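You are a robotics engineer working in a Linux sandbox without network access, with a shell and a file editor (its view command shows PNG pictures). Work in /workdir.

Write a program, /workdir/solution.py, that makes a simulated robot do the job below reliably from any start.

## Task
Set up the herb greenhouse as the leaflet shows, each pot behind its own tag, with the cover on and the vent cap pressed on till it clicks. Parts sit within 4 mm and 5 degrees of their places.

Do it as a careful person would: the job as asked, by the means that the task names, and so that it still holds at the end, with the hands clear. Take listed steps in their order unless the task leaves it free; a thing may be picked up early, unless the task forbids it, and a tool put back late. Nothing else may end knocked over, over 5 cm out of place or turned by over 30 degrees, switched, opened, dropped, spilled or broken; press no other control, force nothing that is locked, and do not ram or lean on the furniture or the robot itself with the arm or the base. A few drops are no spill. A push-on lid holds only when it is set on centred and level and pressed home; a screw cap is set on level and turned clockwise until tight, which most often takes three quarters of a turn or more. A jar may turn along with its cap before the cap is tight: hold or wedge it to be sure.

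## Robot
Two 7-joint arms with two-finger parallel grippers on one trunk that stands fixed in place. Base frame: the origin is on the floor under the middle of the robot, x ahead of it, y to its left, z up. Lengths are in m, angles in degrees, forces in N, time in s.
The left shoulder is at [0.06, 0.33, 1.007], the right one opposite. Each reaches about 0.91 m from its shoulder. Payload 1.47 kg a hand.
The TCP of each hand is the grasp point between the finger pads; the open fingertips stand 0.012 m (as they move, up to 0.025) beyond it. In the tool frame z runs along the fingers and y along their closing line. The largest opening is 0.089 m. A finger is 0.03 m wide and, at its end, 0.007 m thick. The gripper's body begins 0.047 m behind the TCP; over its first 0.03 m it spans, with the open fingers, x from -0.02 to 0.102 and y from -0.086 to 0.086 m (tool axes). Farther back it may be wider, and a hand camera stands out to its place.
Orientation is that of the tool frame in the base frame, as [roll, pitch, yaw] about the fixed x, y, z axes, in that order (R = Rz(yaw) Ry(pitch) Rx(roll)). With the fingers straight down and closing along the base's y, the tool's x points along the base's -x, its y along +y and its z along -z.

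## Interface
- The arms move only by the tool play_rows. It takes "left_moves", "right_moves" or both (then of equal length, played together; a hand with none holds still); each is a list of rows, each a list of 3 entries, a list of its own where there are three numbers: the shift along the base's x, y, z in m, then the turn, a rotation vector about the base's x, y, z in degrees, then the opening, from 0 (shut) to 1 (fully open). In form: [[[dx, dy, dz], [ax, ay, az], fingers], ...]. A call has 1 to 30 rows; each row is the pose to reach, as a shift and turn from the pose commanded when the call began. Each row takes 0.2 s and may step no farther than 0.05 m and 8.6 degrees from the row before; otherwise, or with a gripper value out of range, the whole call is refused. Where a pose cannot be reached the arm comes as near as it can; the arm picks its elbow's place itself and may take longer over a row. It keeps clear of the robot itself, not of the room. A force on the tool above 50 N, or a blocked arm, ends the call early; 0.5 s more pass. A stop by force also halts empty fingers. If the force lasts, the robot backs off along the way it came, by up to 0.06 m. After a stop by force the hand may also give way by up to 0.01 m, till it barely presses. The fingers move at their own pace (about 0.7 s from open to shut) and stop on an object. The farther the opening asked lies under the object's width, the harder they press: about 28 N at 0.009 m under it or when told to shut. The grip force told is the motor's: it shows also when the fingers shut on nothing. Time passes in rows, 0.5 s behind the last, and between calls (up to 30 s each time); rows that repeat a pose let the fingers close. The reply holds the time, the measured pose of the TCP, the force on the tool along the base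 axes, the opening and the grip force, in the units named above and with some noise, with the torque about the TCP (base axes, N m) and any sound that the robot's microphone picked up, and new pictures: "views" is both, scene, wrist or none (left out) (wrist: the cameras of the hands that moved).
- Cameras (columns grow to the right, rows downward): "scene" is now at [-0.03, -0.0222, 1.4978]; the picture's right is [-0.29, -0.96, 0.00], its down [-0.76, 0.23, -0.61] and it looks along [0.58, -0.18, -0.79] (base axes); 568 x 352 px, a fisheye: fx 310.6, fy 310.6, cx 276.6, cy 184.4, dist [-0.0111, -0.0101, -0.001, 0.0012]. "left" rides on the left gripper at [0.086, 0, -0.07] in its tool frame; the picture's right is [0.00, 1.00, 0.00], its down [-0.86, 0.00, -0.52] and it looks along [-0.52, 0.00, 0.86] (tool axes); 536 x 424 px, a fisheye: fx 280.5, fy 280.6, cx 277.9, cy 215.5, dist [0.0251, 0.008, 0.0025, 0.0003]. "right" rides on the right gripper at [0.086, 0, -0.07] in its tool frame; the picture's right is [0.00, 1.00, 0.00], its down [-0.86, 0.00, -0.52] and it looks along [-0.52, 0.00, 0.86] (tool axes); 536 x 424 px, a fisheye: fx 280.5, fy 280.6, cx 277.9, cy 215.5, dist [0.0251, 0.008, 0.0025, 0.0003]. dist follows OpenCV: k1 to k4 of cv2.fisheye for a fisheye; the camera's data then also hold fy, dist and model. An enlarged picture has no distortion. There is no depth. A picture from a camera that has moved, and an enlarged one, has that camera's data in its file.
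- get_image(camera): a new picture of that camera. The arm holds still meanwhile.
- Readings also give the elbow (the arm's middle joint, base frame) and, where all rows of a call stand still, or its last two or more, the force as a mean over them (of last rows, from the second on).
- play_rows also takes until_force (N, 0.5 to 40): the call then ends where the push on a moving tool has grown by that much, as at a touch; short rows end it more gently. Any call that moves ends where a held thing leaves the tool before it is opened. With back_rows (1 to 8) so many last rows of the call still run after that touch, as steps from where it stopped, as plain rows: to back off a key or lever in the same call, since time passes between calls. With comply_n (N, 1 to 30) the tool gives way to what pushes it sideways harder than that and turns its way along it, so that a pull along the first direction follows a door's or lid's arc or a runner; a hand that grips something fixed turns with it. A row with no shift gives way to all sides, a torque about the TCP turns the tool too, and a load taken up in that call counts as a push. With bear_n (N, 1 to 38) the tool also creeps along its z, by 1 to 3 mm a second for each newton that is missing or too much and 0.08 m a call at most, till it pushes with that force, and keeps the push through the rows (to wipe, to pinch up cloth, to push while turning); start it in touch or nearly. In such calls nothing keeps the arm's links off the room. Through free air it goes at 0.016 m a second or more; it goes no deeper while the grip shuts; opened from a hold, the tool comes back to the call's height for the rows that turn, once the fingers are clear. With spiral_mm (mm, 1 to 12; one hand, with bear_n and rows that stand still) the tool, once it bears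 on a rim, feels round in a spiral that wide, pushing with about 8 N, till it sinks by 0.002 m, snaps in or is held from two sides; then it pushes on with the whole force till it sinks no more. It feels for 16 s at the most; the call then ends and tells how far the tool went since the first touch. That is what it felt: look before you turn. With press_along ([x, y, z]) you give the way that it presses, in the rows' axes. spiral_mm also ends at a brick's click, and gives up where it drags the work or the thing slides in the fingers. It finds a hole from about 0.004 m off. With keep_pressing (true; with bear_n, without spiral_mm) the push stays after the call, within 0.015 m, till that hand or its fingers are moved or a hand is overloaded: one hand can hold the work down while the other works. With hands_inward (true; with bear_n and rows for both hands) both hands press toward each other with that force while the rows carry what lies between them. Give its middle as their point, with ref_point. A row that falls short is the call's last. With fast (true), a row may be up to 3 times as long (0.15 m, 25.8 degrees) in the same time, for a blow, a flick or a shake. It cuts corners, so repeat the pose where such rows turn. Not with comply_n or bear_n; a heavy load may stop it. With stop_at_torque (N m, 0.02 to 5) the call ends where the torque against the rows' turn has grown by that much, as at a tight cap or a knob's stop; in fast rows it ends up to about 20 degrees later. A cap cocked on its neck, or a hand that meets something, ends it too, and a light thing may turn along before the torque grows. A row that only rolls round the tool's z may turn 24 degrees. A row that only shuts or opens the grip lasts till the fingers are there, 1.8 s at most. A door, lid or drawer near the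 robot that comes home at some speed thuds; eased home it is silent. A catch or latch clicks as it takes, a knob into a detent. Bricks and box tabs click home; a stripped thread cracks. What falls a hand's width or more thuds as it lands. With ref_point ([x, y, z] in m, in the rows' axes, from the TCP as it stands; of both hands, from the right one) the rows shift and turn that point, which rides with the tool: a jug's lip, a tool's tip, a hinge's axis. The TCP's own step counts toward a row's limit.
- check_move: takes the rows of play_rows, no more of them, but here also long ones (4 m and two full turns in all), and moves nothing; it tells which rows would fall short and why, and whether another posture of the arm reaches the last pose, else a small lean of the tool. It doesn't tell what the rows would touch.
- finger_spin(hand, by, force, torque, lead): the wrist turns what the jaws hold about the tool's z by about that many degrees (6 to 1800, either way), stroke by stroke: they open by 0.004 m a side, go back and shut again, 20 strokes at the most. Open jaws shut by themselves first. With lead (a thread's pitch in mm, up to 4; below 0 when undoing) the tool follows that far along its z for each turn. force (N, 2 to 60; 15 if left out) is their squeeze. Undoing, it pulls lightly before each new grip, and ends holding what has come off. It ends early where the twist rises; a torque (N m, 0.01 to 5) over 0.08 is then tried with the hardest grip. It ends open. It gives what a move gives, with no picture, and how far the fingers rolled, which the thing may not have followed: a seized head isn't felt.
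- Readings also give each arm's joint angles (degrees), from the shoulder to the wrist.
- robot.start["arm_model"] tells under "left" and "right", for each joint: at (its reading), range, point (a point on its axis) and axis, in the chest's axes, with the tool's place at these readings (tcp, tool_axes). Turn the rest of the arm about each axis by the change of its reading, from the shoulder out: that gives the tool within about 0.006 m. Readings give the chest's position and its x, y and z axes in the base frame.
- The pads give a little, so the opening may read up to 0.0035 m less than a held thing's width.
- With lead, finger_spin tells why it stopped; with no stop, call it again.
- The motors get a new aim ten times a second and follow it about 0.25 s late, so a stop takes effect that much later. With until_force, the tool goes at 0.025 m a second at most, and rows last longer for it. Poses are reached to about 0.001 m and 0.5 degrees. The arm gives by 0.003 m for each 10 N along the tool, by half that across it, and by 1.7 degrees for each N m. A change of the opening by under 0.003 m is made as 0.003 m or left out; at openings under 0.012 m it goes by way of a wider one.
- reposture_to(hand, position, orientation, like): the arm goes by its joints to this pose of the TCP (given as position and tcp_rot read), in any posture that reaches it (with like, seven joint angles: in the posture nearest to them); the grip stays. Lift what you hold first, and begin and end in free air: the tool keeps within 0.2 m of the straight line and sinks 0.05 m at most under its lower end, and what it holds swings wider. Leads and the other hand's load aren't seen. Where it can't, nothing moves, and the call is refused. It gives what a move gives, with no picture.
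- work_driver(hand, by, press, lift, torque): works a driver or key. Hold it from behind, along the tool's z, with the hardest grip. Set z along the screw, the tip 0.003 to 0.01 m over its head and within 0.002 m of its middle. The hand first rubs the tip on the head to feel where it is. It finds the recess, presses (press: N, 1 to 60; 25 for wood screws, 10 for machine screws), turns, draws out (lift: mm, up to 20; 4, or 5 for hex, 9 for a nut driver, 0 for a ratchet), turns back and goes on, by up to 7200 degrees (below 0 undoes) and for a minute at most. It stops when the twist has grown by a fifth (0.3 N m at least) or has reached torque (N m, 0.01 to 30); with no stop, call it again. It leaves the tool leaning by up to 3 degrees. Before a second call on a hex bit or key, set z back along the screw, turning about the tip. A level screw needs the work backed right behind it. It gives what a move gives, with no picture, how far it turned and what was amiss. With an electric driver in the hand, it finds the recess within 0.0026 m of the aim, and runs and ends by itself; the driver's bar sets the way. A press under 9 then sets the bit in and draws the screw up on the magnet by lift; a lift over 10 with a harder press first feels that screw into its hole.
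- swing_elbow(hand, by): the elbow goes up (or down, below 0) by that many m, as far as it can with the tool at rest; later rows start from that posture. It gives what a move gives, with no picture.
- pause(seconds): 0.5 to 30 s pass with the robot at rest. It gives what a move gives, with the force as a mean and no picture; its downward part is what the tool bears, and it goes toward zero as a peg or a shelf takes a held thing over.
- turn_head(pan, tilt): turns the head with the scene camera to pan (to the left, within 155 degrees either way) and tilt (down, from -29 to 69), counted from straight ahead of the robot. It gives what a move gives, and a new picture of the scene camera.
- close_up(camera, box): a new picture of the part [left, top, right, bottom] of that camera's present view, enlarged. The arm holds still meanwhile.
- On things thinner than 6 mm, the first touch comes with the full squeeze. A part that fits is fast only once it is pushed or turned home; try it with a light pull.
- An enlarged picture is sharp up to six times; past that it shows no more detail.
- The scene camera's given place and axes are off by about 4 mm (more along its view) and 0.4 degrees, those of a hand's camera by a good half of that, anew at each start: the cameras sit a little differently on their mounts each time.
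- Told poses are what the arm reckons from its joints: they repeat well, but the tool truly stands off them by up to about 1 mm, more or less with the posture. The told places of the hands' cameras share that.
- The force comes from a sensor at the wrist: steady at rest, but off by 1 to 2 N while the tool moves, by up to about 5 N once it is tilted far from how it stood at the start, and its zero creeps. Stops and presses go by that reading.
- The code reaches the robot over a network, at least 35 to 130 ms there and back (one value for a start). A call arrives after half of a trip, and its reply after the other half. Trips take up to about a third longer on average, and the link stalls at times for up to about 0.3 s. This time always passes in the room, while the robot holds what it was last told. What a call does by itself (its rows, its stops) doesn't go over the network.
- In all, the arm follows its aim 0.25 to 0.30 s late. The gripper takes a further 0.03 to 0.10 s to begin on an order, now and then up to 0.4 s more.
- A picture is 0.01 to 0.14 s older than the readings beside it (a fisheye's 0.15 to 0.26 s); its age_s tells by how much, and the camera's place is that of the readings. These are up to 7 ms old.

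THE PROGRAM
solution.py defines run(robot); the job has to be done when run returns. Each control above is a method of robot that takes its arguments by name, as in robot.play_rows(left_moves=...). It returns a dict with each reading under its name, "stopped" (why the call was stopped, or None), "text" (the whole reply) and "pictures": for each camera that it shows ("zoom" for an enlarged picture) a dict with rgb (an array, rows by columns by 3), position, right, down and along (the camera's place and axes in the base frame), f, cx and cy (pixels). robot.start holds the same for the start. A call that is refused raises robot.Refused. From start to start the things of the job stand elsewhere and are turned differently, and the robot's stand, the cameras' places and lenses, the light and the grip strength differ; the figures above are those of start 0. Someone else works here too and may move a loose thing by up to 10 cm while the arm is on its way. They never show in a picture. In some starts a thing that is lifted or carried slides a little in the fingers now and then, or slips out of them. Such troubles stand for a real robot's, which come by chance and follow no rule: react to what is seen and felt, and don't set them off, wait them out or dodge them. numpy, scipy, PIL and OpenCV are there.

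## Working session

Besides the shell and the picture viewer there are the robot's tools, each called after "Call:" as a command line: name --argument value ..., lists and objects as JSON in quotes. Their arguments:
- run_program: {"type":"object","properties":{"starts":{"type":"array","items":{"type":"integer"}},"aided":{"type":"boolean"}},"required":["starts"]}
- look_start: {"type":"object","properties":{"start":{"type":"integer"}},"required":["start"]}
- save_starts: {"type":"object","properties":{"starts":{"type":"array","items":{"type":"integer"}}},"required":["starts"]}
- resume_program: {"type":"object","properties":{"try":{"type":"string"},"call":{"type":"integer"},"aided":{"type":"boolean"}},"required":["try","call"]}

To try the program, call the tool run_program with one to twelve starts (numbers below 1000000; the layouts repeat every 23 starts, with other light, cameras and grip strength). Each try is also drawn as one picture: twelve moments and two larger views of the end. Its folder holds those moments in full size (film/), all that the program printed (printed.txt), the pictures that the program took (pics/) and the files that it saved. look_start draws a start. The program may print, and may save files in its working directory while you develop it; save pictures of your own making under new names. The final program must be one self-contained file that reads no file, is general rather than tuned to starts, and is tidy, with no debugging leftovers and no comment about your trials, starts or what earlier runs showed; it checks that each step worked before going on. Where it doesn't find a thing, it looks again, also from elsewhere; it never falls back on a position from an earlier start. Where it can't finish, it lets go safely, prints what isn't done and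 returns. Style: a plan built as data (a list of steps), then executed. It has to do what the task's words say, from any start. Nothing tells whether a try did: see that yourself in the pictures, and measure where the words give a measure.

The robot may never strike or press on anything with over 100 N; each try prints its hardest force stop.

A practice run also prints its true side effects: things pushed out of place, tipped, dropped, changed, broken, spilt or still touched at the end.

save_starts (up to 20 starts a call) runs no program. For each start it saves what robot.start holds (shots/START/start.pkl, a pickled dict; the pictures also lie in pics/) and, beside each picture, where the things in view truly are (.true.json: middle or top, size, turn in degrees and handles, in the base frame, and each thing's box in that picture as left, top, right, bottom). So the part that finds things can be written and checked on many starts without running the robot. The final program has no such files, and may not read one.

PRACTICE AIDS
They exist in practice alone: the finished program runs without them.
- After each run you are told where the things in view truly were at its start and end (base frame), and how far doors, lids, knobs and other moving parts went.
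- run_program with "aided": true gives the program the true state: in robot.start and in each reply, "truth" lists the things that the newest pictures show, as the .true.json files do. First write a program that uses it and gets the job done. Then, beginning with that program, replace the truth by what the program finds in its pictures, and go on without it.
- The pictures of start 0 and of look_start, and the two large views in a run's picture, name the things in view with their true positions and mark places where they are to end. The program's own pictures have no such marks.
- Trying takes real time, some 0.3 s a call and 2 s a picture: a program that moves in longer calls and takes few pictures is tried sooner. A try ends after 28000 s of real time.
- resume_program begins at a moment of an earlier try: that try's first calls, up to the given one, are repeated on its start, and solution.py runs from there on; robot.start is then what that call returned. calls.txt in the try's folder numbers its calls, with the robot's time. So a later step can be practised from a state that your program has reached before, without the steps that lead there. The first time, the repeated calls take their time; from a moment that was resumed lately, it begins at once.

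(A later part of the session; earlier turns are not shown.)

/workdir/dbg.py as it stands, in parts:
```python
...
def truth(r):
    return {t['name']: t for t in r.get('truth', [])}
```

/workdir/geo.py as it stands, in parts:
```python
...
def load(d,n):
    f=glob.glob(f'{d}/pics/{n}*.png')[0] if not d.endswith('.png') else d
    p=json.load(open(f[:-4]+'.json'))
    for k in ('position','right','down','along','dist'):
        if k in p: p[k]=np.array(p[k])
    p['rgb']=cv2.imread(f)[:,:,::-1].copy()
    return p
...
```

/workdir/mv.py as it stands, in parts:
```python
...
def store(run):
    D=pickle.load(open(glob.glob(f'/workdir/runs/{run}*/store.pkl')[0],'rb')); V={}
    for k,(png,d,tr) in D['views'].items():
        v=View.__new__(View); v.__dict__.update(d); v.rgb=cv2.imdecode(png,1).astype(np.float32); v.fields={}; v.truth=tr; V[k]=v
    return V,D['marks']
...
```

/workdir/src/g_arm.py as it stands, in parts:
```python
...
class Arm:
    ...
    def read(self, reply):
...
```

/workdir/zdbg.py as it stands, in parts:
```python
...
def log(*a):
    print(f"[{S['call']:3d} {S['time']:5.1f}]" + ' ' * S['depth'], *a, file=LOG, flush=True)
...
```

```bash
cd /workdir && cat src/h_job.py | sed -n 380,741p; cat src/i_plan.py
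```

```text
            detour, total = self.to_better_place()
            move = detour if total + 0.3 < move.cost else move
        if move.cost > AWKWARD and self.part.upset and self.part.shape.stable:
            move = cheapest([move, self.drag()])
        if move.cost > HOPELESS:
            raise Trouble(f"no hand can get at the {self.part.name}")
        return move


# ---------------------------------------------------------------- handling the parts

PRESS_LIMIT = 44
MOVES_PER_TRY = 5
SQUEEZE, SLIDE = 0.012, 0.008


class Job(Workbench):
    """The handling of the parts. failures holds the tool's poses in the grips that went wrong."""

    def __init__(self, robot):
        super().__init__(robot)
        self.failures = []

    def clicked(self):
        """Whether a snap has been heard since a part was last taken."""
        return any(sound in arm.sounds for arm in self.arms for sound in ("snap", "click"))

    def approach(self, part, move):
        """Brings the open hand over a part, looks at it once more and tells the tool's pose for the grip."""
        arm, hold, rest = move.arm, move.hold, part.rest
        chooser = Chooser(self, part)
        self.use(arm)
        self.failures.append(chooser.tool(part.pose, hold, move.lean))
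        arm.opening = hold.opening
        self.travel(arm, shifted(self.failures[-1], 0.05 * UP), descend=False)
        view = self.masked(arm.look(around(part.pose, rest.close, 0.012)), part)
        spread = part.spread(0.002, 0 if rest.steady else 2, 2)
        pose = part.flipped(part.pose) if part.shape.vents and tilt_of(part.pose) > 90 else part.pose
        found = max((fit(part.views + [view], pose, rest.close, spread, reaches, hold.point)
                     for reaches in (FINE[1:], COARSE + FINE[2:])), key=merit)
        check = fit([view], found.pose, rest.close, part.spread(0.0003, 0, 0), (0.001,))
        if merit(check, 0.3) < POOR_FIT:
            raise Trouble(f"the {part.name} is no longer where it was")
        part.pose = found.pose @ inv(pose) @ part.pose
        return chooser.tool(part.pose, hold, move.lean)

    def drag(self, part, move):
        """Draws a part along under the shut fingers."""
        arm, shift = move.arm, (move.target - part.pose)[:3, 3]
        self.use(arm)
        part.drags.append((part.middle(), shift))
        if self.touch(pinch(part.top(shift), 0, TIP_DEPTH, *move.lean)) > 0.006:
            raise Trouble(f"the fingers met something over the {part.name}")
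        arm.rise(-0.001)
        arm.move(shifted(arm.aim, shift), step=0.004, until_force=3.5)
        arm.rise(0.05)
        part.pose = move.target

    def take(self, part, move):
        """Grips a part and lifts it a little. For a flat one, the fingertips feel for what it lies on."""
        arm, hold = move.arm, move.hold
        part.upset = True
        goal = self.approach(part, move)
        flat = place(part.pose, hold.point)[2] < part.lowest(part.pose) + 0.004
        if arm.move(shifted(goal, 0.04 * UP), shifted(goal, -0.004 * flat * UP), step=0.005, until_force=3):
            if arm.pose[2, 3] > goal[2, 3] + 0.004:
                raise Trouble(f"the fingers met something over the {part.name}")
            arm.rise(0.0005 if flat else 0.001)
        arm.grip(max(0, hold.width - SQUEEZE))
        if abs(arm.width - hold.width + 0.001) > 0.004:
            raise Trouble(f"the fingers did not close on the {part.name}")
        self.failures.pop()
        for either in self.arms:
            either.sounds = ""
        arm.load, arm.hold, arm.held = part, hold, inv(arm.pose) @ part.pose
        arm.held[1, 3] -= place(arm.held, hold.point)[1]
        arm.rise(0.03)

    def sight_load(self, arm, view):
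        """Finds how the load sits in the fingers now."""
        part, pivot, outlines = arm.load, arm.hold.point, arm.load.shape.held
        slides = [np.zeros(6)] + [s * step for step in np.diag([0.004] * 3 + [6] * 3) for s in (1, -1)]
        finds = []
        for slide in slides:
            found = fit([view], nudged(part.pose, slide, pivot), outlines, part.spread(0.002, 2, 3), FINE, pivot)
            if part.shape.vents:
                holes = part.vent_holes(view, found.pose)[1]
                found = fit([view], found.pose, outlines + holes, part.spread(0.002, 4, 1), FINE[2:], pivot)
            finds.append(Find(merit(found, 0.25) - 0.04 * slide.any(), found.pose, None))
            if finds[-1].score > SURE_FIT:
                break
        best = best_of(finds)
        if best.score < GOOD_FIT:
            raise Trouble(f"the {part.name} does not sit in the fingers as it should")
        part.pose, arm.held = best.pose, inv(arm.pose) @ best.pose

    def sight_trough(self, view):
        """Makes sure that the trough has not been moved meanwhile. Only a clear view may tell its new place."""
        trough = self.trough
        found = fit([view], trough.pose, trough.shape.seated, (0.002, 0.002, 0, 0, 0, 1), COARSE)
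        if found.support < SURE_FIT or apart(found.pose, trough.pose) > 0.003:
            find = best_of(self.search(view, trough, trough.pose[:3, 3], 0.12))
            moved = apart(find.pose, trough.pose) if find.score > max(GOOD_FIT, merit(found) + 0.05) else 0
            if moved > 0.008 and find.score > SURE_FIT:
                self.note(trough, find.pose)
            elif moved > 0.02 or (found.seen > 0.15 and found.support < 0.3):
                raise Trouble("the trough is no longer where it was")

    def sight_seat(self, view, part):
        """Corrects the seat's place by the hole, slot or vent that marks it."""
        seat = part.seat_pose()
        found = fit([view.past(part.solids())], seat, part.setting.mark, (0.002, 0.002, 0, 0, 0, 0), FINE)
        if found.seen > 0.5 and found.support > 0.7:
            self.note(part.base, shifted(part.base.pose, (found.pose - seat)[:3, 3]))

    def over_seat(self, arm):
        """Takes a close look at the load and its seat."""
        part = arm.load
        view = arm.look(np.vstack([place(pose, part.skin) for pose in (part.pose, part.seat_pose())]))
        self.sight_load(arm, view)
        self.sight_seat(view, part)
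        arm.aim = arm.pose

    def deliver(self, part, move):
        """Carries the load over its seat, lines it up and lowers it; a little aside if it meets an edge."""
        arm, setting, spin = move.arm, part.setting, inv(part.seat_pose()) @ move.target

        def tool(height, offset=(0, 0, 0)):
            return part.seat_pose() @ upright((*offset[:2], height), offset[2]) @ spin @ inv(arm.held)

        nearer, higher = setting.standoff
        self.travel(arm, shifted(tool(higher), -nearer * turn(lean_of(tool(0))[0] * UP)[:, 0]))
        view = arm.look()
        self.sight_load(arm, view)
        self.sight_trough(view if part.shape.clear else view.past(part.solids()))
        self.sight_seat(view, part)
        if apart(arm.aim, tool(0)) > 0.003:
            self.travel(arm, tool(higher), descend=False)
        relief, entered = Relief(self.obstacles(part), self.table), False
        for offset in setting.tries * setting.leeway:
            for height in () if entered else setting.heights:
                arm.move(tool(height, offset), step=0.015, settle=3)
                self.over_seat(arm)
            brink = tool(part.height() if entered else setting.brink, offset)
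            if not arm.move(brink, step=0.005, until_force=3) and not entered:
                arm.trim(brink, setting.leeway[:2])
            room = relief.gap(place(tool(0), hand_points(move.hold.release, move.hold.width)))
            lowest = np.clip(0.001 - room, setting.sink, setting.drop)
            arm.move(shifted(arm.aim, (lowest - part.height()) * UP), step=0.0025, until_force=3)
            enough = max(0, lowest) + setting.slack
            if enough < part.height() < enough + SLIDE and not part.shape.clear:
                with suppress(Trouble):
                    self.over_seat(arm)
            if part.height() < enough:
                return self.let_go(arm, move.hold.release)
            entered = part.height() < setting.entry
            arm.rise(0.002 if entered else max(0.004, setting.heights[0] - part.height()))
        raise Trouble(f"the {part.name} does not go down on its seat")

    def set_down(self, arm, target):
        goal = target @ inv(arm.held)
        self.travel(arm, shifted(goal, 0.025 * UP))
        arm.move(shifted(goal, -0.014 * UP), step=0.002, until_force=2.5)
        self.let_go(arm, max(arm.hold.opening, arm.hold.release))

    def let_go(self, arm, opening):
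        arm.load = None
        arm.grip(opening)
        arm.rise(0.05)

    def fingertip(self, point):
        """The steepest pose with the shut fingers on a point that the working arm reaches with ease."""
        poses = [pinch(point, 0, TIP_DEPTH, heading(point - self.worker.shoulder), tilt) for tilt in (18, 24, 30, 36)]
        return next((pose for pose in poses if self.worker.effort(pose) < 0.6), poses[-1])

    def touch(self, top):
        """Sets the shut fingers lightly down toward a pose, and tells how far over it they met something."""
        arm = self.worker
        arm.grip(0)
        self.travel(arm, shifted(top, 0.03 * UP), descend=False)
        if not arm.move(shifted(top, 0.008 * UP), step=0.005, until_force=3):
            arm.move(shifted(top, -0.007 * UP), step=0.003, until_force=3)
        return (arm.pose - top)[2, 3]

    def in_place(self, part, pose):
        seat = part.seat_pose()
        point = part.holds[0].point
        miss = place(pose, point) - place(seat, point)
        twist = min(abs(nearest(yaw_of(pose) - yaw_of(seat) - spin, 0, 360)) for spin in part.shape.spins)
        return (norm(miss[:2]) < 0.004 and -0.006 < miss[2] < 0.0035 and tilt_of(pose) < 4.5
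                and (twist < 4.5 or part.shape.spins is ROUND))

    def seen_seated(self, part, view):
        """The part's pose if a view shows it on its seat, else None."""
        seat = part.seat_pose()
        tilt = 1 if len(part.shape.seated) > 1 else 0
        found = fit([view], seat, part.shape.seated, part.spread(0.002, tilt, 2), FINE, part.holds[0].point)
        return found.pose if merit(found, 0.3) > GOOD_FIT and self.in_place(part, found.pose) else None

    # The steps of the plan, and their checks.

    def find_all(self, *parts):
        self.survey(*(part for part in parts if part.pose is None))

    def check_found(self, *parts):
        for part in parts:
            if part.pose is None:
                raise Trouble(f"the {part.name} is nowhere to be seen")

    def find_each(self, *parts):
        for part in parts:
            if part.rest is None:
                self.find(part)

    def read_leaflet(self, trough):
        behind = box((0.22, 0.3), (-0.3, 0.3), (0, 0.27)) + trough.pose[:3, 3]
        view = View(close_up(self.robot, "scene", self.look_round(), behind))
        corners = paper_corners(view)
        herbs = herbs_on_leaflet(view, corners)
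        self.fixtures["leaflet"] = leaning_sheet(view, corners, self.table)
        for herb, y in zip(herbs, BAYS):
            for kind in ("pot", "tag"):
                self.parts[f"{herb} {kind}"].seat[1, 3] = y

    def feel_table(self, trough):
        """Each arm reckons its height a little wrongly. Light touches in front of the trough tell by how much."""
        for arm in self.arms:
            self.use(arm)
            for _ in range(3):
                excess = self.touch(self.fingertip(place(trough.pose, (-0.11, 0, 0)))) - TIP_DEPTH
                arm.rise(0.03)
                if abs(arm.droop + excess) > 0.007:
                    raise Trouble("the table is not felt where it should be")
                arm.correct(excess)
                if abs(excess) < 0.001:
                    break

    def put(self, part):
        """Brings a part to its seat; by way of a free place where no grip suits both ends."""
        part.placed, part.upset = False, part.upset or part.placed
        if not part.upset:
            self.use(Chooser(self, part).to_seat(part.pose).arm)
        if part.upset or part.base is self.trough:
            self.find(self.trough)
        for _ in range(MOVES_PER_TRY):
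            self.find(part)
            if self.in_place(part, part.pose):
                return
            move = Chooser(self, part, self.failures).best()
            if move.purpose == "drag":
                self.drag(part, move)
                continue
            self.take(part, move)
            if move.purpose == "seat":
                return self.deliver(part, move)
            self.set_down(move.arm, move.target)
        raise Trouble(f"the {part.name} can't be laid so that it can be put in")

    def check_seated(self, part):
        """Looks whether a part is on its seat; if it doesn't seem so, also from elsewhere."""
        seat = part.seat_pose()
        frame = around(seat, part.shape.seated, 0.008)
        view = self.worker.look(frame)
        pose = self.seen_seated(part, view)
        if pose is None:
            arm = self.hover(part, frame.mean(0), 0.17 + 0.3 * part.radius, [view])
            pose = self.seen_seated(part, arm.look(frame))
        if pose is None:
            part.placed, part.upset = False, True
            raise Trouble(f"the {part.name} does not sit in its place")
        spot = place(pose, part.holds[0].point) - place(seat, part.holds[0].point)
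        part.pose, part.placed, part.upset = shifted(seat, spot * (1, 1, 0)), True, False

    def check_closed(self, cover):
        """A cover that has caught on the rim looks much alike, so its height is felt too."""
        self.check_seated(cover)
        spots = [place(cover.pose, (0, y, ROOF)) for y in (0.035, -0.035)]
        excess = self.touch(self.fingertip(min(spots, key=lambda spot: norm(spot - self.worker.shoulder))))
        self.worker.rise(0.04)
        if not -0.005 < excess < 0.0023:
            cover.placed, cover.upset = False, True
            raise Trouble("the cover does not sit down in the trough")

    def press(self, cap):
        """Presses on the cap's middle with shut fingers, straight down, till it clicks."""
        arm = self.worker
        if abs(self.touch(self.fingertip(place(cap.pose, CAP_HEIGHT * UP)))) > 0.005:
            raise Trouble("the cap is not felt where it should be")
        rest, way, stopped = arm.force, np.zeros(6), None
        while not (self.clicked() or stopped) and arm.force[2] - rest[2] < PRESS_LIMIT and way[2] > -0.06:
            step = np.array([*(0.0004 * (arm.force - rest)[:2]), -0.003, 0, 0, 0])
            stopped, way = arm.send([step / 2, step, step])["stopped"], way + step
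        if not stopped:
            arm.send([-way * k / 6 for k in (1, 2, 3, 4, 5, 6, 6)])
        arm.aim = arm.pose
        arm.rise(0.05)
        arm.grip(FULL_OPENING)

    def check_clicked(self, cap):
        self.check_seated(cap)
        if not self.clicked():
            raise Trouble("the cap has not clicked")

    def look_over(self, *parts):
        """Puts back those parts that have not stayed in their places; a cover that lies on them is laid aside."""
        cover = self.parts["cover"]
        if cover.placed:
            return
        if cover.upset:
            self.find(cover)
            if Relief(self.trough.solids(), self.table).under(place(cover.pose, cover.skin)).max() > self.table + 0.01:
                move = Chooser(self, cover, self.failures).to_better_place()[0]
                if move.cost > HOPELESS:
                    raise Trouble("no hand can get at the cover")
                self.take(cover, move)
                self.set_down(move.arm, move.target)
        for part in parts:
            try:
                self.check_seated(part)
            except Trouble:
                self.put(part)
                self.check_seated(part)

    def check_placed(self, *parts):
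        for part in parts:
            if not part.placed:
                raise Trouble(f"the {part.name} does not sit in its place")

    def unload(self, arm):
        """Sets the load down on a free place or, failing that, on whatever lies under it."""
        part, chooser = arm.load, Chooser(self, arm.load)
        picks = Picks(np.zeros((1, 4)), arm.pose[None], np.zeros(1))
        pitches = {0, 180 if part.shape.vents else 0, *part.shape.stable}
        move = cheapest(chooser.carry("aside", arm, part.pose, arm.hold, picks, target)
                        for target in chooser.free_poses(pitches))
        with suppress(Trouble):
            if move.cost < HOPELESS:
                self.set_down(arm, move.target)
        if arm.load:
            height = part.lowest(part.pose) - self.table
            with suppress(Trouble):
                arm.move(shifted(arm.aim, -(height + 0.005) * UP), step=0.005, until_force=2.5)
            self.let_go(arm, arm.hold.opening)

    def recover(self):
        """Empties the hand and lifts it clear. What has left it in the air is taken to have fallen straight."""
        arm = self.worker
        if arm and arm.load:
            self.unload(arm)
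            self.failures.append(arm.pose)
        elif arm and arm.width > arm.opening + 0.002:
            arm.grip(arm.width + 0.008)
        for part in self.parts.values():
            if part.upset and part.pose is not None:
                gap = Relief(self.obstacles(part), self.table + BOARD).gap(place(part.pose, part.skin))
                part.pose = shifted(part.pose, -max(0, gap) * UP)
        if arm:
            with suppress(Trouble):
                arm.rise(0.08 if arm.stuck else 0.02)

    def park(self):
        self.use(None)


# ---------------------------------------------------------------- the plan

TRIES = 9
# After a failed try, the plan goes on from so many steps back. After as many as its patience,
# a step is left to the look that follows, when there may be more room.
Step = namedtuple("Step", "title action check parts back patience", defaults=[0, TRIES])
# The bays that are far from the parts come first, so that nothing is carried over a plant.
POTS, TAGS = ([f"{herb} {kind}" for herb in reversed(HERBS)] for kind in ("pot", "tag"))
ALL = ["trough", *POTS, "cap", *TAGS, "cover", "deck"]
PLAN = [
    Step("find the parts", Job.find_all, Job.check_found, ALL),
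    Step("read the leaflet", Job.read_leaflet, Job.check_found, ["trough"]),
    Step("look closely at each part", Job.find_each, Job.check_found, ALL),
    Step("feel for the table", Job.feel_table, Job.check_found, ["trough"], patience=2),
    Step("lay the deck in the trough", Job.put, Job.check_seated, ["deck"]),
    *(Step(f"hang the {pot} in its hole", Job.put, Job.check_seated, [pot], patience=4) for pot in POTS),
    Step("look over the pots", Job.look_over, Job.check_placed, POTS),
    *(Step(f"stick the {tag} in its slot", Job.put, Job.check_seated, [tag], patience=4) for tag in TAGS),
    Step("look over the pots and tags", Job.look_over, Job.check_placed, POTS + TAGS),
    Step("put the cover on", Job.put, Job.check_closed, ["cover"], back=1),
    Step("set the cap on the vent", Job.put, Job.check_seated, ["cap"]),
    Step("press the cap till it clicks", Job.press, Job.check_clicked, ["cap"], back=1),
]


def attempt(job, title, parts, *actions):
    """Runs the actions on the parts and tells whether all went well."""
    try:
        for action in actions:
            action(job, *(job.parts[name] for name in parts))
    except (Trouble, job.robot.Refused, ValueError, cv2.error) as trouble:
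        print(f"{title}: {trouble}")
        return False
    return True


def run(robot):
    """Works through the plan. Where a step keeps failing, it ends with empty hands and tells what is left."""
    job, index, failures = Job(robot), 0, [0] * len(PLAN)
    while index < len(PLAN) and max(failures) < TRIES:
        step = PLAN[index]
        if attempt(job, step.title, step.parts, step.action, step.check):
            index += 1
        else:
            attempt(job, "freeing the hand", [], Job.recover)
            failures[index] += 1
            index += 1 if failures[index] == step.patience < TRIES else -step.back
    attempt(job, "parking", [], Job.park)
    undone = [step.title for step in PLAN[index:]]
    print("Not done: " + "; ".join(undone) if undone else "The greenhouse is set up.")
```

```bash
cd /workdir && sed -n '/^\[12[0-9]/,/^\[150/p' runs/048_start163/log.txt | cut -c1-200 | head -70; echo ......; sed -n '/^\[176/,/^\[215/p' runs/048_start163/log.txt | grep -v ' play ' | cut -c1-200 | head -60; cat mv.py
```

```text
[120 238.1]   . l play 2 [717.9 134.8 821.2] w 0.0607 g 0.0 F [-0.4  0.   0.4] [ -9  44  27  92  -1  30 -45]  
[121 240.0]   . l play 6 [717.6 135.5 871.6] w 0.0607 g 0.1 F [-0.2 -0.1 -0.2] [-10  39  28  91   0  36 -44]  
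[122 240.0] seated basil pot sup 1.00 seen 1.00 moved [-0.  -0.2  0.3 -0.1 -0.1  0.1] | err [-0.2  0.7 -0. ] yaw 0.0 true tilt 0
[122 240.0] === LOOK OVER
[123 240.0]  seated sage pot sup 0.77 seen 1.00 moved [-1.6  0.2  0.3 -0.   0.1  0.2] | err [-0.6  0.3  0. ] yaw 0.0 true tilt 0
[124 240.0]  seated chives pot sup 0.95 seen 1.00 moved [-0.1 -0.1  0.4  0.1 -0.1  0. ] | err [-0.3  0.8  0.1] yaw 0.0 true tilt 0
[125 240.0]  seated basil pot sup 1.00 seen 1.00 moved [ 0.1 -0.1  0.6 -0.  -0.1 -0.2] | err [-0.1  0.8  0.3] yaw 0.0 true tilt 0
[125 240.0] === PUT sage tag
[126 244.0]  . l play 14 [696.4 388.9 888.8] w 0.0888 g 0.0 F [-0.2 -0.1 -0.6] [-8 27  3 99 -2 39  1]  
[127 244.0]  search sage tag 1.00 rest 0 [699.9 390.2 750. ] y-0.4 t0.0 | err [-0.1  0.2  0. ] yaw -0.4 true tilt 0
[127 244.0]  TAKE sage tag seat 0.09 l [-0.4 20.   0.   0. ] -> [645.4 -14.6 782.2] y-9.6 t0.0
[128 246.3]   . l play 7 [694.6 390.  855.2] w 0.0496 g 0.0 F [ 0.1  0.  -0.8] [-11  28   5 106  -1  27  -6]  
[129 246.3]  take sage tag sup 0.94 seen 0.86 moved [-0.4 -0.6 -0.4  0.   0.   0.5] | err [-0.5 -0.4 -0.4] yaw 0.1 true tilt 0
[129 246.3]     check sup 1.00 seen 0.87
[130 250.1]  . l play 15 [694.1 389.6 805.2] w 0.0496 g 0.1 F [ 0.  -0.1 -0.7] [-10  33   5 108  -1  20  -6]  
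[131 251.3]  . l play 2 [694.1 389.6 805.3] w 0.036 g 27.9 F [ 0.1  0.  -0.2] [-10  33   5 108  -1  20  -6]  
[132 253.0]  . l play 5 [693.4 389.1 834.8] w 0.036 g 27.7 F [-0.2  0.1 -0.7] [-11  29   5 107  -1  23  -6]  
[133 257.6]  . l play 20 [665.9 177.8 880.7] w 0.036 g 28.1 F [ 0.1  0.4 -0.7] [ 12  23   3 109  -9  29  16]  
[134 262.2]  . l play 20 [639.8 -13.6 907.5] w 0.036 g 27.6 F [ 0.1  0.  -0.7] [ 29  30   4  92 -15  40  33]  
[135 262.2]  load(13) sage tag sup 0.82 seen 0.53 moved [-4.3  1.  -1.2  1.3  5.6 -0.4] | err [-1.2 -0.  -1.2] yaw -0.8 true tilt 1
[135 262.2]  trough trough sup 0.96 seen 0.91 moved [-0.9  0.2  0.   0.   0.   0.1] | err [-0.3 -0.2 -0. ] yaw 0.5 true tilt 0
[135 262.2]  seat deck sup 1.00 seen 1.00 moved [-0.3 -0.2  0.   0.   0.   0. ] 
[136 264.7]  . l play 8 [640.2 -13.7 875.1] w 0.036 g 28.3 F [ 0.1  0.2 -0.5] [ 28  33   4  94 -15  35  33]  
[137 264.7]  load(1) sage tag sup 1.00 seen 0.60 moved [-0.2 -0.7  0.8 -0.6  0.7  0.5] | err [-0.8 -0.3 -0.8] yaw -0.4 true tilt 1
[137 264.7]  seat deck sup 0.95 seen 1.00 moved [-0.4 -0.4  0.   0.   0.   0. ] 
[138 266.7]  . l play 6 [639.2 -14.3 866.1] w 0.036 g 27.6 F [ 0.  -0.1 -0.5] [ 29  33   3  94 -16  34  34]  
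[139 266.7]  load(1) sage tag sup 0.99 seen 0.60 moved [0.1 0.  0.4 0.1 0.1 0. ] | err [-0.4 -0.7 -0.3] yaw -0.3 true tilt 0
[139 266.7]  seat deck sup 0.84 seen 0.63 moved [0.2 0.1 0.  0.  0.  0. ] 
[140 268.5]  . l play 5 [640.  -13.8 863.1] w 0.036 g 28.0 F [ 0.  -0.1 -0.4] [ 29  34   4  95 -16  34  33]  
[140 268.5]  trim sage tag [0.64, 0.13, 0.53]
[141 269.5]   . l play 2 [639.1 -13.8 864.1] w 0.036 g 28.1 F [-0.2 -0.2 -0.4] [ 29  33   4  95 -16  34  34]  
[142 270.5]   . l play 2 [639.7 -13.5 863. ] w 0.036 g 27.8 F [ 0.  -0.3 -0.7] [ 30  33   3  95 -16  33  35]  
[143 271.6]   . l play 2 [639.9 -13.6 864.4] w 0.036 g 27.6 F [ 0.2  0.1 -0.6] [ 29  33   4  95 -16  34  33]  
[144 272.6]   . l play 2 [639.8 -13.6 863. ] w 0.036 g 27.8 F [ 0.2  0.  -0.5] [ 30  33   3  95 -16  33  34]  
[144 272.6]  trim left [0.72, 0.27, 0.64] calls 4
[145 276.2]  . l play 16 [639.5 -14.  837.5] w 0.036 g 28.0 F [-0.1 -0.2 -0.2] [ 30  36   2  96 -17  30  36] stopped in row 15 (left hand): the force on the tool changed by as muc 
[145 276.2]  let go sage tag over seat [ 0.4 -0.2 -0.1]
[146 277.4]   . l play 2 [639.5 -14.  837.4] w 0.0439 g 0.0 F [ 0.3  0.  -0.6] [ 30  36   2  96 -17  30  36]  
[147 279.3]   . l play 6 [639.6 -14.7 887.8] w 0.0439 g 0.1 F [ 0.1 -0.2 -0.6] [ 29  31   4  94 -16  36  34]  
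[148 279.3] seated sage tag sup 0.99 seen 0.87 moved [ 0.2 -0.3 -0.8  0.   0.   0.3] | err [-0.9 -0.4 -0.6] yaw -0.3 true tilt 0
[148 279.3] === PUT chives tag
[149 283.3]  . l play 16 [631.4 388.7 888.6] w 0.0888 g 0.0 F [-0.1 -0.1 -0.4] [ -3  15  -3 116   1  34  -1]  
[150 283.3]  search chives tag 0.98 rest 0 [634.7 390.2 750. ] y-0.2 t0.0 | err [-0.3  0.2  0. ] yaw -0.2 true tilt 0
......
[176 322.1] seated chives tag sup 0.77 seen 0.87 moved [-0.7  0.6 -1.   0.   0.   0.3] | err [-0.8  0.  -0.8] yaw -0.3 true tilt 0
[176 322.1] === PUT basil tag
[178 325.7]  search basil tag 1.00 rest 0 [764.7 390.3 750. ] y0.1 t0.0 | err [-0.3  0.3  0. ] yaw 0.1 true tilt 0
[178 325.7]  TAKE basil tag seat 0.03 l [ 0.1 20.   0.   0. ] -> [670.9 138.3 782.2] y-9.6 t0.0
[180 327.8]  take basil tag sup 0.77 seen 0.86 moved [-0.4 -0.7 -0.3  0.   0.  -0.1] | err [-0.7 -0.4 -0.3] yaw 0.0 true tilt 0
[180 327.8]     check sup 0.99 seen 0.87
[186 342.6]  load(1) basil tag sup 0.97 seen 0.53 moved [ 0.7  0.2 -1.3  0.6  1.5 -0.1] | err [ 1.2 -0.2  2.6] yaw -0.6 true tilt 0
[186 342.6]  trough trough sup 0.93 seen 0.86 moved [-0.3  1.4  0.   0.   0.   0.4] | err [-0.1  0.1 -0. ] yaw -0.1 true tilt 0
[186 342.6]  seat deck sup 1.00 seen 1.00 moved [0.1 1.3 0.  0.  0.  0. ] 
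[188 345.0]  load(1) basil tag sup 1.00 seen 0.62 moved [-0.8 -0.4 -2.9 -0.6 -1.   0.4] | err [-0.3 -0.1 -0.4] yaw -0.2 true tilt 1
[188 345.0]  seat deck sup 0.84 seen 0.73 moved [-0.5  0.3  0.   0.   0.   0. ] 
[190 346.9]  load(1) basil tag sup 1.00 seen 0.62 moved [ 0.1 -0.   0.  -0.1 -0.1 -0. ] | err [-1.2 -0.6  0. ] yaw 0.2 true tilt 1
[190 346.9]  seat deck sup 0.86 seen 0.58 moved [-0.2 -0.3  0.   0.   0.   0. ] 
[191 348.7]  trim basil tag [0.42, 0.18, 0.39]
[191 348.7]  trim left [0.42, 0.18, 0.39] calls 0
[192 352.3]  let go basil tag over seat [-0.  -0.2 -0.3]
[195 355.4] seated basil tag sup 0.98 seen 0.87 moved [-0.1 -0.5 -1.   0.   0.   0.2] | err [-0.8  0.1 -0.8] yaw -0.4 true tilt 0
[195 355.4] === LOOK OVER
[198 358.1]   TROUBLE in check_seated the sage pot does not sit in its place
[198 358.1]  seated sage pot sup 0.49 seen 1.00 moved [  0.8   0.2 -12.9  -0.   -0.   -0.6] | err [-140.4   93.7   13.8] yaw 0.0 true tilt 77
[198 358.1]  seated sage pot sup 0.10 seen 1.00 moved [-0.6 -1.3 -0.2  0.4  0.3  0.3] | err [-141.6   91.8   26.5] yaw 0.0 true tilt 77
[198 358.1]  === PUT sage pot
[200 360.5]   search trough 1.00 rest 0 [693.   56.3 740. ] y-9.3 t0.0 | err [-0.   0.3  0. ] yaw -0.3 true tilt 0
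[202 363.0]   search sage pot 0.20 rest 0 [695.1 -22.  740. ] y0.0 t0.0 | err [-139.9   94.    13. ] yaw 0.0 true tilt 77
[204 366.4]   search sage pot 0.85 rest 3 [ 865.6 -131.6  762.6] y147.2 t74.0 | err [-2.3  2.5  7.4] yaw 0.0 true tilt 77
[208 372.8]    search sage pot 0.94 rest 3 [ 868.3 -133.5  760.3] y172.1 t77.2 | err [-0.3  0.4  3. ] yaw 0.0 true tilt 77
[208 372.8]    search sage pot 0.95 rest 4 [ 868.7 -132.3  762.1] y153.8 t79.1 | err [-0.   1.9  3.5] yaw 0.0 true tilt 77
[208 372.8]   closer sage pot 0.77 rest 3 [ 868.5 -133.2  759.7] y170.2 t77.6 | err [-0.1  0.7  2.1] yaw 0.0 true tilt 77
[208 372.8]   TAKE sage pot aside 0.65 r [-30.4  40.   10.7   0. ] -> [575.3 126.3 740. ] y180.0 t0.0
[210 393.5]    . l repo 0 [ 449.9  528.1 1050.3] w 0.0888 g 0.0 F [-0.3  0.1 -0.3] [-30 -15   0 121   5  65 -31]  
[212 398.3]   take sage pot sup 0.70 seen 0.64 moved [ 0.  -0.1 -0.3 -0.3  0.3 -0. ] | err [-0.1  0.7  1.9] yaw 0.0 true tilt 77
[212 398.3]      check sup 0.79 seen 0.66
"""mv.py RUN cols size [filters]: overlays of logged fits"""
from dev import *
def store(run):
    D=pickle.load(open(glob.glob(f'/workdir/runs/{run}*/store.pkl')[0],'rb')); V={}
    for k,(png,d,tr) in D['views'].items():
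        v=View.__new__(View); v.__dict__.update(d); v.rgb=cv2.imdecode(png,1).astype(np.float32); v.fields={}; v.truth=tr; V[k]=v
    return V,D['marks']
if __name__=='__main__':
    V,M=store(sys.argv[1]); ims=[];lab=[]
    for label,k,pose,outl,bl in M:
        name=f'#{k}: {label}'
        if len(sys.argv)>4 and not any(all(b in name for b in a.split('+')) for a in sys.argv[4:]): continue
        v=copy(V[k]); v.blockers=bl
        ims.append(draw(v,[(pose,[Outline(*o) for o in outl])],2 if v.rgb.shape[1]<600 else 1,crop=120)); lab.append(name)
    sheet(ims,int(sys.argv[2]),int(sys.argv[3]),labels=lab)
```

```bash
cd /workdir && python3 - <<'E'
from mv import *
V,M=store('048_start163')
for k in sorted(V):
    v=V[k]
    if k<100 or k>200: continue
    t={x['name']:x for x in v.truth} if isinstance(v.truth,list) else v.truth
    s=[]
    for n,x in t.items():
        if 'pot' in n or 'trough' in n or 'deck' in n:
            s.append((n, np.round(np.array(x.get('middle',x.get('top')))*1000,1).tolist(), x.get('turn')))
    print(k,s)
E
```

```text
Traceback (most recent call last):
  File "<stdin>", line 10, in <module>
TypeError: unsupported operand type(s) for *: 'NoneType' and 'int'
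```

```bash
cd /workdir && python3 - <<'E'
from mv import *
V,M=store('048_start163')
print(V[176].truth)
E
```

```text
{'herb trough': {'name': 'herb trough', 'centre': [0.693, 0.056, 0.771], 'size': [0.28, 0.12, 0.062], 'yaw': -99.0, 'tilt': 0, 'foot_top_z': [0.74, 0.802]}, 'pot deck': {'name': 'pot deck', 'centre': [0.694, 0.057, 0.805], 'size': [0.266, 0.106, 0.03], 'yaw': -99.0, 'tilt': 0, 'foot_top_z': [0.79, 0.82]}, 'basil pot': {'name': 'basil pot', 'centre': [0.72, 0.133, 0.793], 'size': [0.054, 0.054, 0.078], 'yaw': -98.0, 'tilt': 0, 'foot_top_z': [0.754, 0.831]}, 'basil tag': {'name': 'basil tag', 'centre': [0.765, 0.39, 0.775], 'size': [0.036, 0.003, 0.05], 'yaw': -90.0, 'tilt': 0, 'foot_top_z': [0.75, 0.8]}, 'chives pot': {'name': 'chives pot', 'centre': [0.708, 0.054, 0.793], 'size': [0.054, 0.054, 0.078], 'yaw': 82.0, 'tilt': 0, 'foot_top_z': [0.754, 0.831]}, 'chives tag': {'name': 'chives tag', 'centre': [0.658, 0.062, 0.807], 'size': [0.036, 0.003, 0.05], 'yaw': -99.0, 'tilt': 0, 'foot_top_z': [0.782, 0.832]}, 'sage pot': {'name': 'sage pot', 'centre': [0.835, -0.116, 0.766], 'size': [0.054, 0.054, 0.078], 'yaw': 71.0, 'tilt': 77, 'foot_top_z': [0.721, 0.811]}, 'sage tag': {'name': 'sage tag', 'centre': [0.646, -0.014, 0.807], 'size': [0.036, 0.003, 0.05], 'yaw': -99.0, 'tilt': 0, 'foot_top_z': [0.782, 0.832]}, 'clear cover': {'name': 'clear cover', 'centre': [0.702, -0.334, 0.798], 'size': [0.265, 0.105, 0.097], 'yaw': -2.0, 'tilt': 0, 'foot_top_z': [0.75, 0.847]}, 'vent cap': {'name': 'vent cap', 'centre': [0.575, 0.39, 0.757], 'size': [0.037, 0.037, 0.014], 'yaw': -90.0, 'tilt': 0, 'foot_top_z': [0.75, 0.764]}, 'right herb greenhouse board': {'name': 'right herb greenhouse board', 'centre': [0.704, -0.268, 0.751], 'size': [0.25, 0.3, 0.022], 'yaw':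 -92.0, 'tilt': 0, 'foot_top_z': [0.74, 0.762]}, 'left herb greenhouse board': {'name': 'left herb greenhouse board', 'centre': [0.69, 0.335, 0.758], 'size': [0.22, 0.3, 0.036], 'yaw': -90.0, 'tilt': 0, 'foot_top_z': [0.74, 0.776]}, 'herb greenhouse leaflet': {'name': 'herb greenhouse leaflet', 'centre': [0.97, 0.05, 0.873], 'size': [0.42, 0.193, 0.265], 'yaw': -90.0, 'tilt': 0, 'foot_top_z': [0.74, 1.005]}}
```

```bash
cd /workdir && python3 - <<'E'
from mv import *
V,M=store('048_start163')
for k in sorted(V):
    v=V[k]
    if k<100 or k>200: continue
    s=[]
    for n,x in v.truth.items():
        if 'pot' in n or 'trough' in n or n=='chives tag':
            s.append((n[:8], [int(round(c*1000)) for c in x['centre']], x['yaw'], x['tilt']))
    print(k,*s)
E
```

```text
100 ('herb tro', [693, 56, 771], -100.0, 0) ('pot deck', [694, 56, 805], -100.0, 0) ('basil po', [675, 290, 789], -90.0, 0) ('chives p', [707, 53, 843], 2.0, 0) ('chives t', [635, 390, 775], -90.0, 0) ('sage pot', [694, -23, 793], 18.0, 0)
105 ('herb tro', [693, 56, 771], -100.0, 0) ('pot deck', [694, 56, 805], -100.0, 0) ('basil po', [675, 290, 789], -90.0, 0) ('chives p', [708, 53, 793], 3.0, 0) ('chives t', [635, 390, 775], -90.0, 0) ('sage pot', [694, -23, 793], 18.0, 0)
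107 ('herb tro', [693, 56, 771], -100.0, 0) ('pot deck', [694, 56, 805], -100.0, 0) ('basil po', [675, 290, 789], -90.0, 0) ('chives p', [708, 53, 793], 3.0, 0) ('chives t', [635, 390, 775], -90.0, 0) ('sage pot', [694, -23, 793], 18.0, 0)
109 ('herb tro', [693, 56, 771], -100.0, 0) ('pot deck', [694, 56, 805], -100.0, 0) ('basil po', [675, 290, 789], -90.0, 0) ('chives p', [708, 53, 793], 3.0, 0) ('chives t', [635, 390, 775], -90.0, 0) ('sage pot', [694, -23, 793], 18.0, 0)
114 ('herb tro', [693, 56, 771], -100.0, 0) ('pot deck', [694, 56, 805], -100.0, 0) ('basil po', [697, 162, 882], -84.0, 0) ('chives p', [708, 53, 793], 3.0, 0) ('chives t', [635, 390, 775], -90.0, 0) ('sage pot', [694, -23, 793], 18.0, 0)
117 ('herb tro', [693, 56, 771], -100.0, 0) ('pot deck', [694, 56, 805], -100.0, 0) ('basil po', [721, 131, 843], -85.0, 1) ('chives p', [708, 53, 793], 3.0, 0) ('chives t', [635, 390, 775], -90.0, 0) ('sage pot', [694, -23, 793], 18.0, 0)
122 ('herb tro', [693, 56, 771], -100.0, 0) ('pot deck', [694, 56, 805], -100.0, 0) ('basil po', [721, 130, 793], -85.0, 0) ('chives p', [708, 53, 793], 3.0, 0) ('chives t', [635, 390, 775], -90.0, 0) ('sage pot', [694, -23, 793], 18.0, 0)
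123 ('herb tro', [693, 56, 771], -100.0, 0) ('pot deck', [694, 56, 805], -100.0, 0) ('basil po', [721, 130, 793], -85.0, 0) ('chives p', [708, 53, 793], 3.0, 0) ('chives t', [635, 390, 775], -90.0, 0) ('sage pot', [694, -23, 793], 18.0, 0)
124 ('herb tro', [693, 56, 771], -100.0, 0) ('pot deck', [694, 56, 805], -100.0, 0) ('basil po', [721, 130, 793], -85.0, 0) ('chives p', [708, 53, 793], 3.0, 0) ('chives t', [635, 390, 775], -90.0, 0) ('sage pot', [694, -23, 793], 18.0, 0)
125 ('herb tro', [693, 56, 771], -100.0, 0) ('pot deck', [694, 56, 805], -100.0, 0) ('basil po', [721, 130, 793], -85.0, 0) ('chives p', [708, 53, 793], 3.0, 0) ('chives t', [635, 390, 775], -90.0, 0) ('sage pot', [694, -23, 793], 18.0, 0)
127 ('herb tro', [693, 56, 771], -100.0, 0) ('pot deck', [694, 56, 805], -100.0, 0) ('basil po', [721, 130, 793], -85.0, 0) ('chives p', [708, 53, 793], 3.0, 0) ('chives t', [635, 390, 775], -90.0, 0) ('sage pot', [694, -23, 793], 18.0, 0)
129 ('herb tro', [693, 56, 771], -100.0, 0) ('pot deck', [694, 56, 805], -100.0, 0) ('basil po', [721, 130, 793], -85.0, 0) ('chives p', [708, 53, 793], 3.0, 0) ('chives t', [635, 390, 775], -90.0, 0) ('sage pot', [694, -23, 793], 18.0, 0)
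135 ('herb tro', [693, 56, 771], -100.0, 0) ('pot deck', [694, 56, 805], -100.0, 0) ('basil po', [721, 130, 793], -85.0, 0) ('chives p', [708, 53, 793], 3.0, 0) ('chives t', [635, 390, 775], -90.0, 0) ('sage pot', [694, -23, 793], 18.0, 0)
137 ('herb tro', [693, 56, 771], -100.0, 0) ('pot deck', [694, 56, 805], -100.0, 0) ('basil po', [721, 130, 793], -85.0, 0) ('chives p', [708, 53, 793], 3.0, 0) ('chives t', [635, 390, 775], -90.0, 0) ('sage pot', [694, -23, 793], 18.0, 0)
139 ('herb tro', [693, 56, 771], -100.0, 0) ('pot deck', [694, 56, 805], -100.0, 0) ('basil po', [721, 130, 793], -85.0, 0) ('chives p', [708, 53, 793], 3.0, 0) ('chives t', [635, 390, 775], -90.0, 0) ('sage pot', [694, -23, 793], 18.0, 0)
148 ('herb tro', [693, 56, 771], -100.0, 0) ('pot deck', [694, 56, 805], -100.0, 0) ('basil po', [721, 130, 793], -85.0, 0) ('chives p', [708, 53, 793], 3.0, 0) ('chives t', [635, 390, 775], -90.0, 0) ('sage pot', [694, -23, 793], 18.0, 0)
150 ('herb tro', [693, 56, 771], -100.0, 0) ('pot deck', [694, 56, 805], -100.0, 0) ('basil po', [721, 130, 793], -85.0, 0) ('chives p', [708, 53, 793], 3.0, 0) ('chives t', [635, 390, 775], -90.0, 0) ('sage pot', [694, -23, 793], 18.0, 0)
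152 ('herb tro', [693, 56, 771], -100.0, 0) ('pot deck', [694, 56, 805], -100.0, 0) ('basil po', [721, 130, 793], -85.0, 0) ('chives p', [708, 53, 793], 3.0, 0) ('chives t', [635, 390, 775], -90.0, 0) ('sage pot', [694, -23, 793], 18.0, 0)
158 ('herb tro', [693, 56, 771], -100.0, 0) ('pot deck', [694, 56, 805], -100.0, 0) ('basil po', [721, 130, 793], -85.0, 0) ('chives p', [708, 53, 793], 3.0, 0) ('chives t', [658, 61, 878], -100.0, 1) ('sage pot', [694, -23, 793], 18.0, 0)
160 ('herb tro', [693, 56, 771], -100.0, 0) ('pot deck', [694, 56, 805], -100.0, 0) ('basil po', [721, 130, 793], -85.0, 0) ('chives p', [708, 53, 793], 3.0, 0) ('chives t', [659, 62, 844], -100.0, 1) ('sage pot', [694, -23, 793], 18.0, 0)
162 ('herb tro', [693, 56, 771], -100.0, 0) ('pot deck', [694, 56, 805], -100.0, 0) ('basil po', [721, 130, 793], -85.0, 0) ('chives p', [708, 53, 793], 3.0, 0) ('chives t', [659, 62, 836], -100.0, 1) ('sage pot', [694, -23, 793], 18.0, 0)
165 ('herb tro', [693, 56, 771], -99.0, 0) ('pot deck', [694, 57, 805], -100.0, 0) ('basil po', [721, 133, 794], -130.0, 2) ('chives p', [707, 53, 793], -23.0, 1) ('chives t', [658, 63, 812], -99.0, 2) ('sage pot', [694, -23, 793], 128.0, 0)
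169 ('herb tro', [693, 56, 771], -99.0, 0) ('pot deck', [694, 57, 805], -99.0, 0) ('basil po', [720, 133, 793], -98.0, 0) ('chives p', [708, 54, 793], 82.0, 0) ('chives t', [659, 62, 808], -99.0, 3) ('sage pot', [835, -116, 766], 71.0, 77)
173 ('herb tro', [693, 56, 771], -99.0, 0) ('pot deck', [694, 57, 805], -99.0, 0) ('basil po', [720, 133, 793], -98.0, 0) ('chives p', [708, 54, 793], 82.0, 0) ('chives t', [658, 62, 808], -99.0, 3) ('sage pot', [835, -116, 766], 71.0, 77)
176 ('herb tro', [693, 56, 771], -99.0, 0) ('pot deck', [694, 57, 805], -99.0, 0) ('basil po', [720, 133, 793], -98.0, 0) ('chives p', [708, 54, 793], 82.0, 0) ('chives t', [658, 62, 807], -99.0, 0) ('sage pot', [835, -116, 766], 71.0, 77)
178 ('herb tro', [693, 56, 771], -99.0, 0) ('pot deck', [694, 57, 805], -99.0, 0) ('basil po', [720, 133, 793], -98.0, 0) ('chives p', [708, 54, 793], 82.0, 0) ('chives t', [658, 62, 807], -99.0, 0) ('sage pot', [835, -116, 766], 71.0, 77)
180 ('herb tro', [693, 56, 771], -99.0, 0) ('pot deck', [694, 57, 805], -99.0, 0) ('basil po', [720, 133, 793], -98.0, 0) ('chives p', [708, 54, 793], 82.0, 0) ('chives t', [658, 62, 807], -99.0, 0) ('sage pot', [835, -116, 766], 71.0, 77)
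186 ('herb tro', [693, 56, 771], -99.0, 0) ('pot deck', [694, 57, 805], -99.0, 0) ('basil po', [720, 133, 793], -98.0, 0) ('chives p', [708, 54, 793], 82.0, 0) ('chives t', [658, 62, 807], -99.0, 0) ('sage pot', [835, -116, 766], 71.0, 77)
188 ('herb tro', [693, 56, 771], -99.0, 0) ('pot deck', [694, 57, 805], -99.0, 0) ('basil po', [720, 133, 793], -98.0, 0) ('chives p', [708, 54, 793], 82.0, 0) ('chives t', [658, 62, 807], -99.0, 0) ('sage pot', [835, -116, 766], 71.0, 77)
190 ('herb tro', [693, 56, 771], -99.0, 0) ('pot deck', [694, 57, 805], -99.0, 0) ('basil po', [720, 133, 793], -98.0, 0) ('chives p', [708, 54, 793], 82.0, 0) ('chives t', [658, 62, 807], -99.0, 0) ('sage pot', [835, -116, 766], 71.0, 77)
195 ('herb tro', [693, 56, 771], -99.0, 0) ('pot deck', [694, 57, 805], -99.0, 0) ('basil po', [720, 133, 793], -98.0, 0) ('chives p', [708, 54, 793], 82.0, 0) ('chives t', [658, 62, 807], -99.0, 0) ('sage pot', [835, -116, 766], 71.0, 77)
196 ('herb tro', [693, 56, 771], -99.0, 0) ('pot deck', [694, 57, 805], -99.0, 0) ('basil po', [720, 133, 793], -98.0, 0) ('chives p', [708, 54, 793], 82.0, 0) ('chives t', [658, 62, 807], -99.0, 0) ('sage pot', [835, -116, 766], 71.0, 77)
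198 ('herb tro', [693, 56, 771], -99.0, 0) ('pot deck', [694, 57, 805], -99.0, 0) ('basil po', [720, 133, 793], -98.0, 0) ('chives p', [708, 54, 793], 82.0, 0) ('chives t', [658, 62, 807], -99.0, 0) ('sage pot', [835, -116, 766], 71.0, 77)
200 ('herb tro', [693, 56, 771], -99.0, 0) ('pot deck', [694, 57, 805], -99.0, 0) ('basil po', [720, 133, 793], -98.0, 0) ('chives p', [708, 54, 793], 82.0, 0) ('chives t', [658, 62, 807], -99.0, 0) ('sage pot', [835, -116, 766], 71.0, 77)
```

```bash
cd /workdir && cat > tmp/spin.py <<'E'
import sys,re,glob,pickle,os
import numpy as np
for d in sorted(glob.glob('runs/04[5689]_start*')+glob.glob('runs/036_start*')):
    if not os.path.exists(d+'/store.pkl'): continue
    D=pickle.load(open(d+'/store.pkl','rb'))
    tr={k:v[2] for k,v in D['views'].items()}
    L=open(d+'/log.txt').read().splitlines()
    # sections
    secs=[(int(re.match(r'\[(\d+)',l).group(1)),l.split('===')[1].strip()) for l in L if '===' in l]
    out=[]
    for (a,n),(b,_) in zip(secs,secs[1:]+[(9999,'')]):
        if 'tag' not in n: continue
        ks=[k for k in sorted(tr) if a<=k<=b and tr[k]]
        if len(ks)<2: continue
        sp=0
        for p in ('basil pot','chives pot','sage pot'):
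            ys=[tr[k][p]['yaw'] for k in ks if p in tr[k]]
            if ys: sp=max(sp,max(abs((y-ys[0]+180)%360-180) for y in ys))
        sec=[l for l in L if re.match(r'\[(\d+)',l) and a<=int(re.match(r'\[(\d+)',l).group(1))<=b]
        stops=[l for l in sec if 'force on the tool changed' in l]
        out.append(f"{n[4:7]}:{int(sp):3d}/{len(stops)}")
    print(d[5:],*out)
E
python3 tmp/spin.py
```

```text
Traceback (most recent call last):
  File "/workdir/tmp/spin.py", line 9, in <module>
    secs=[(int(re.match(r'\[(\d+)',l).group(1)),l.split('===')[1].strip()) for l in L if '===' in l]
               ^^^^^^^^^^^^^^^^^^^^^^^^^^^^
AttributeError: 'NoneType' object has no attribute 'group'
```

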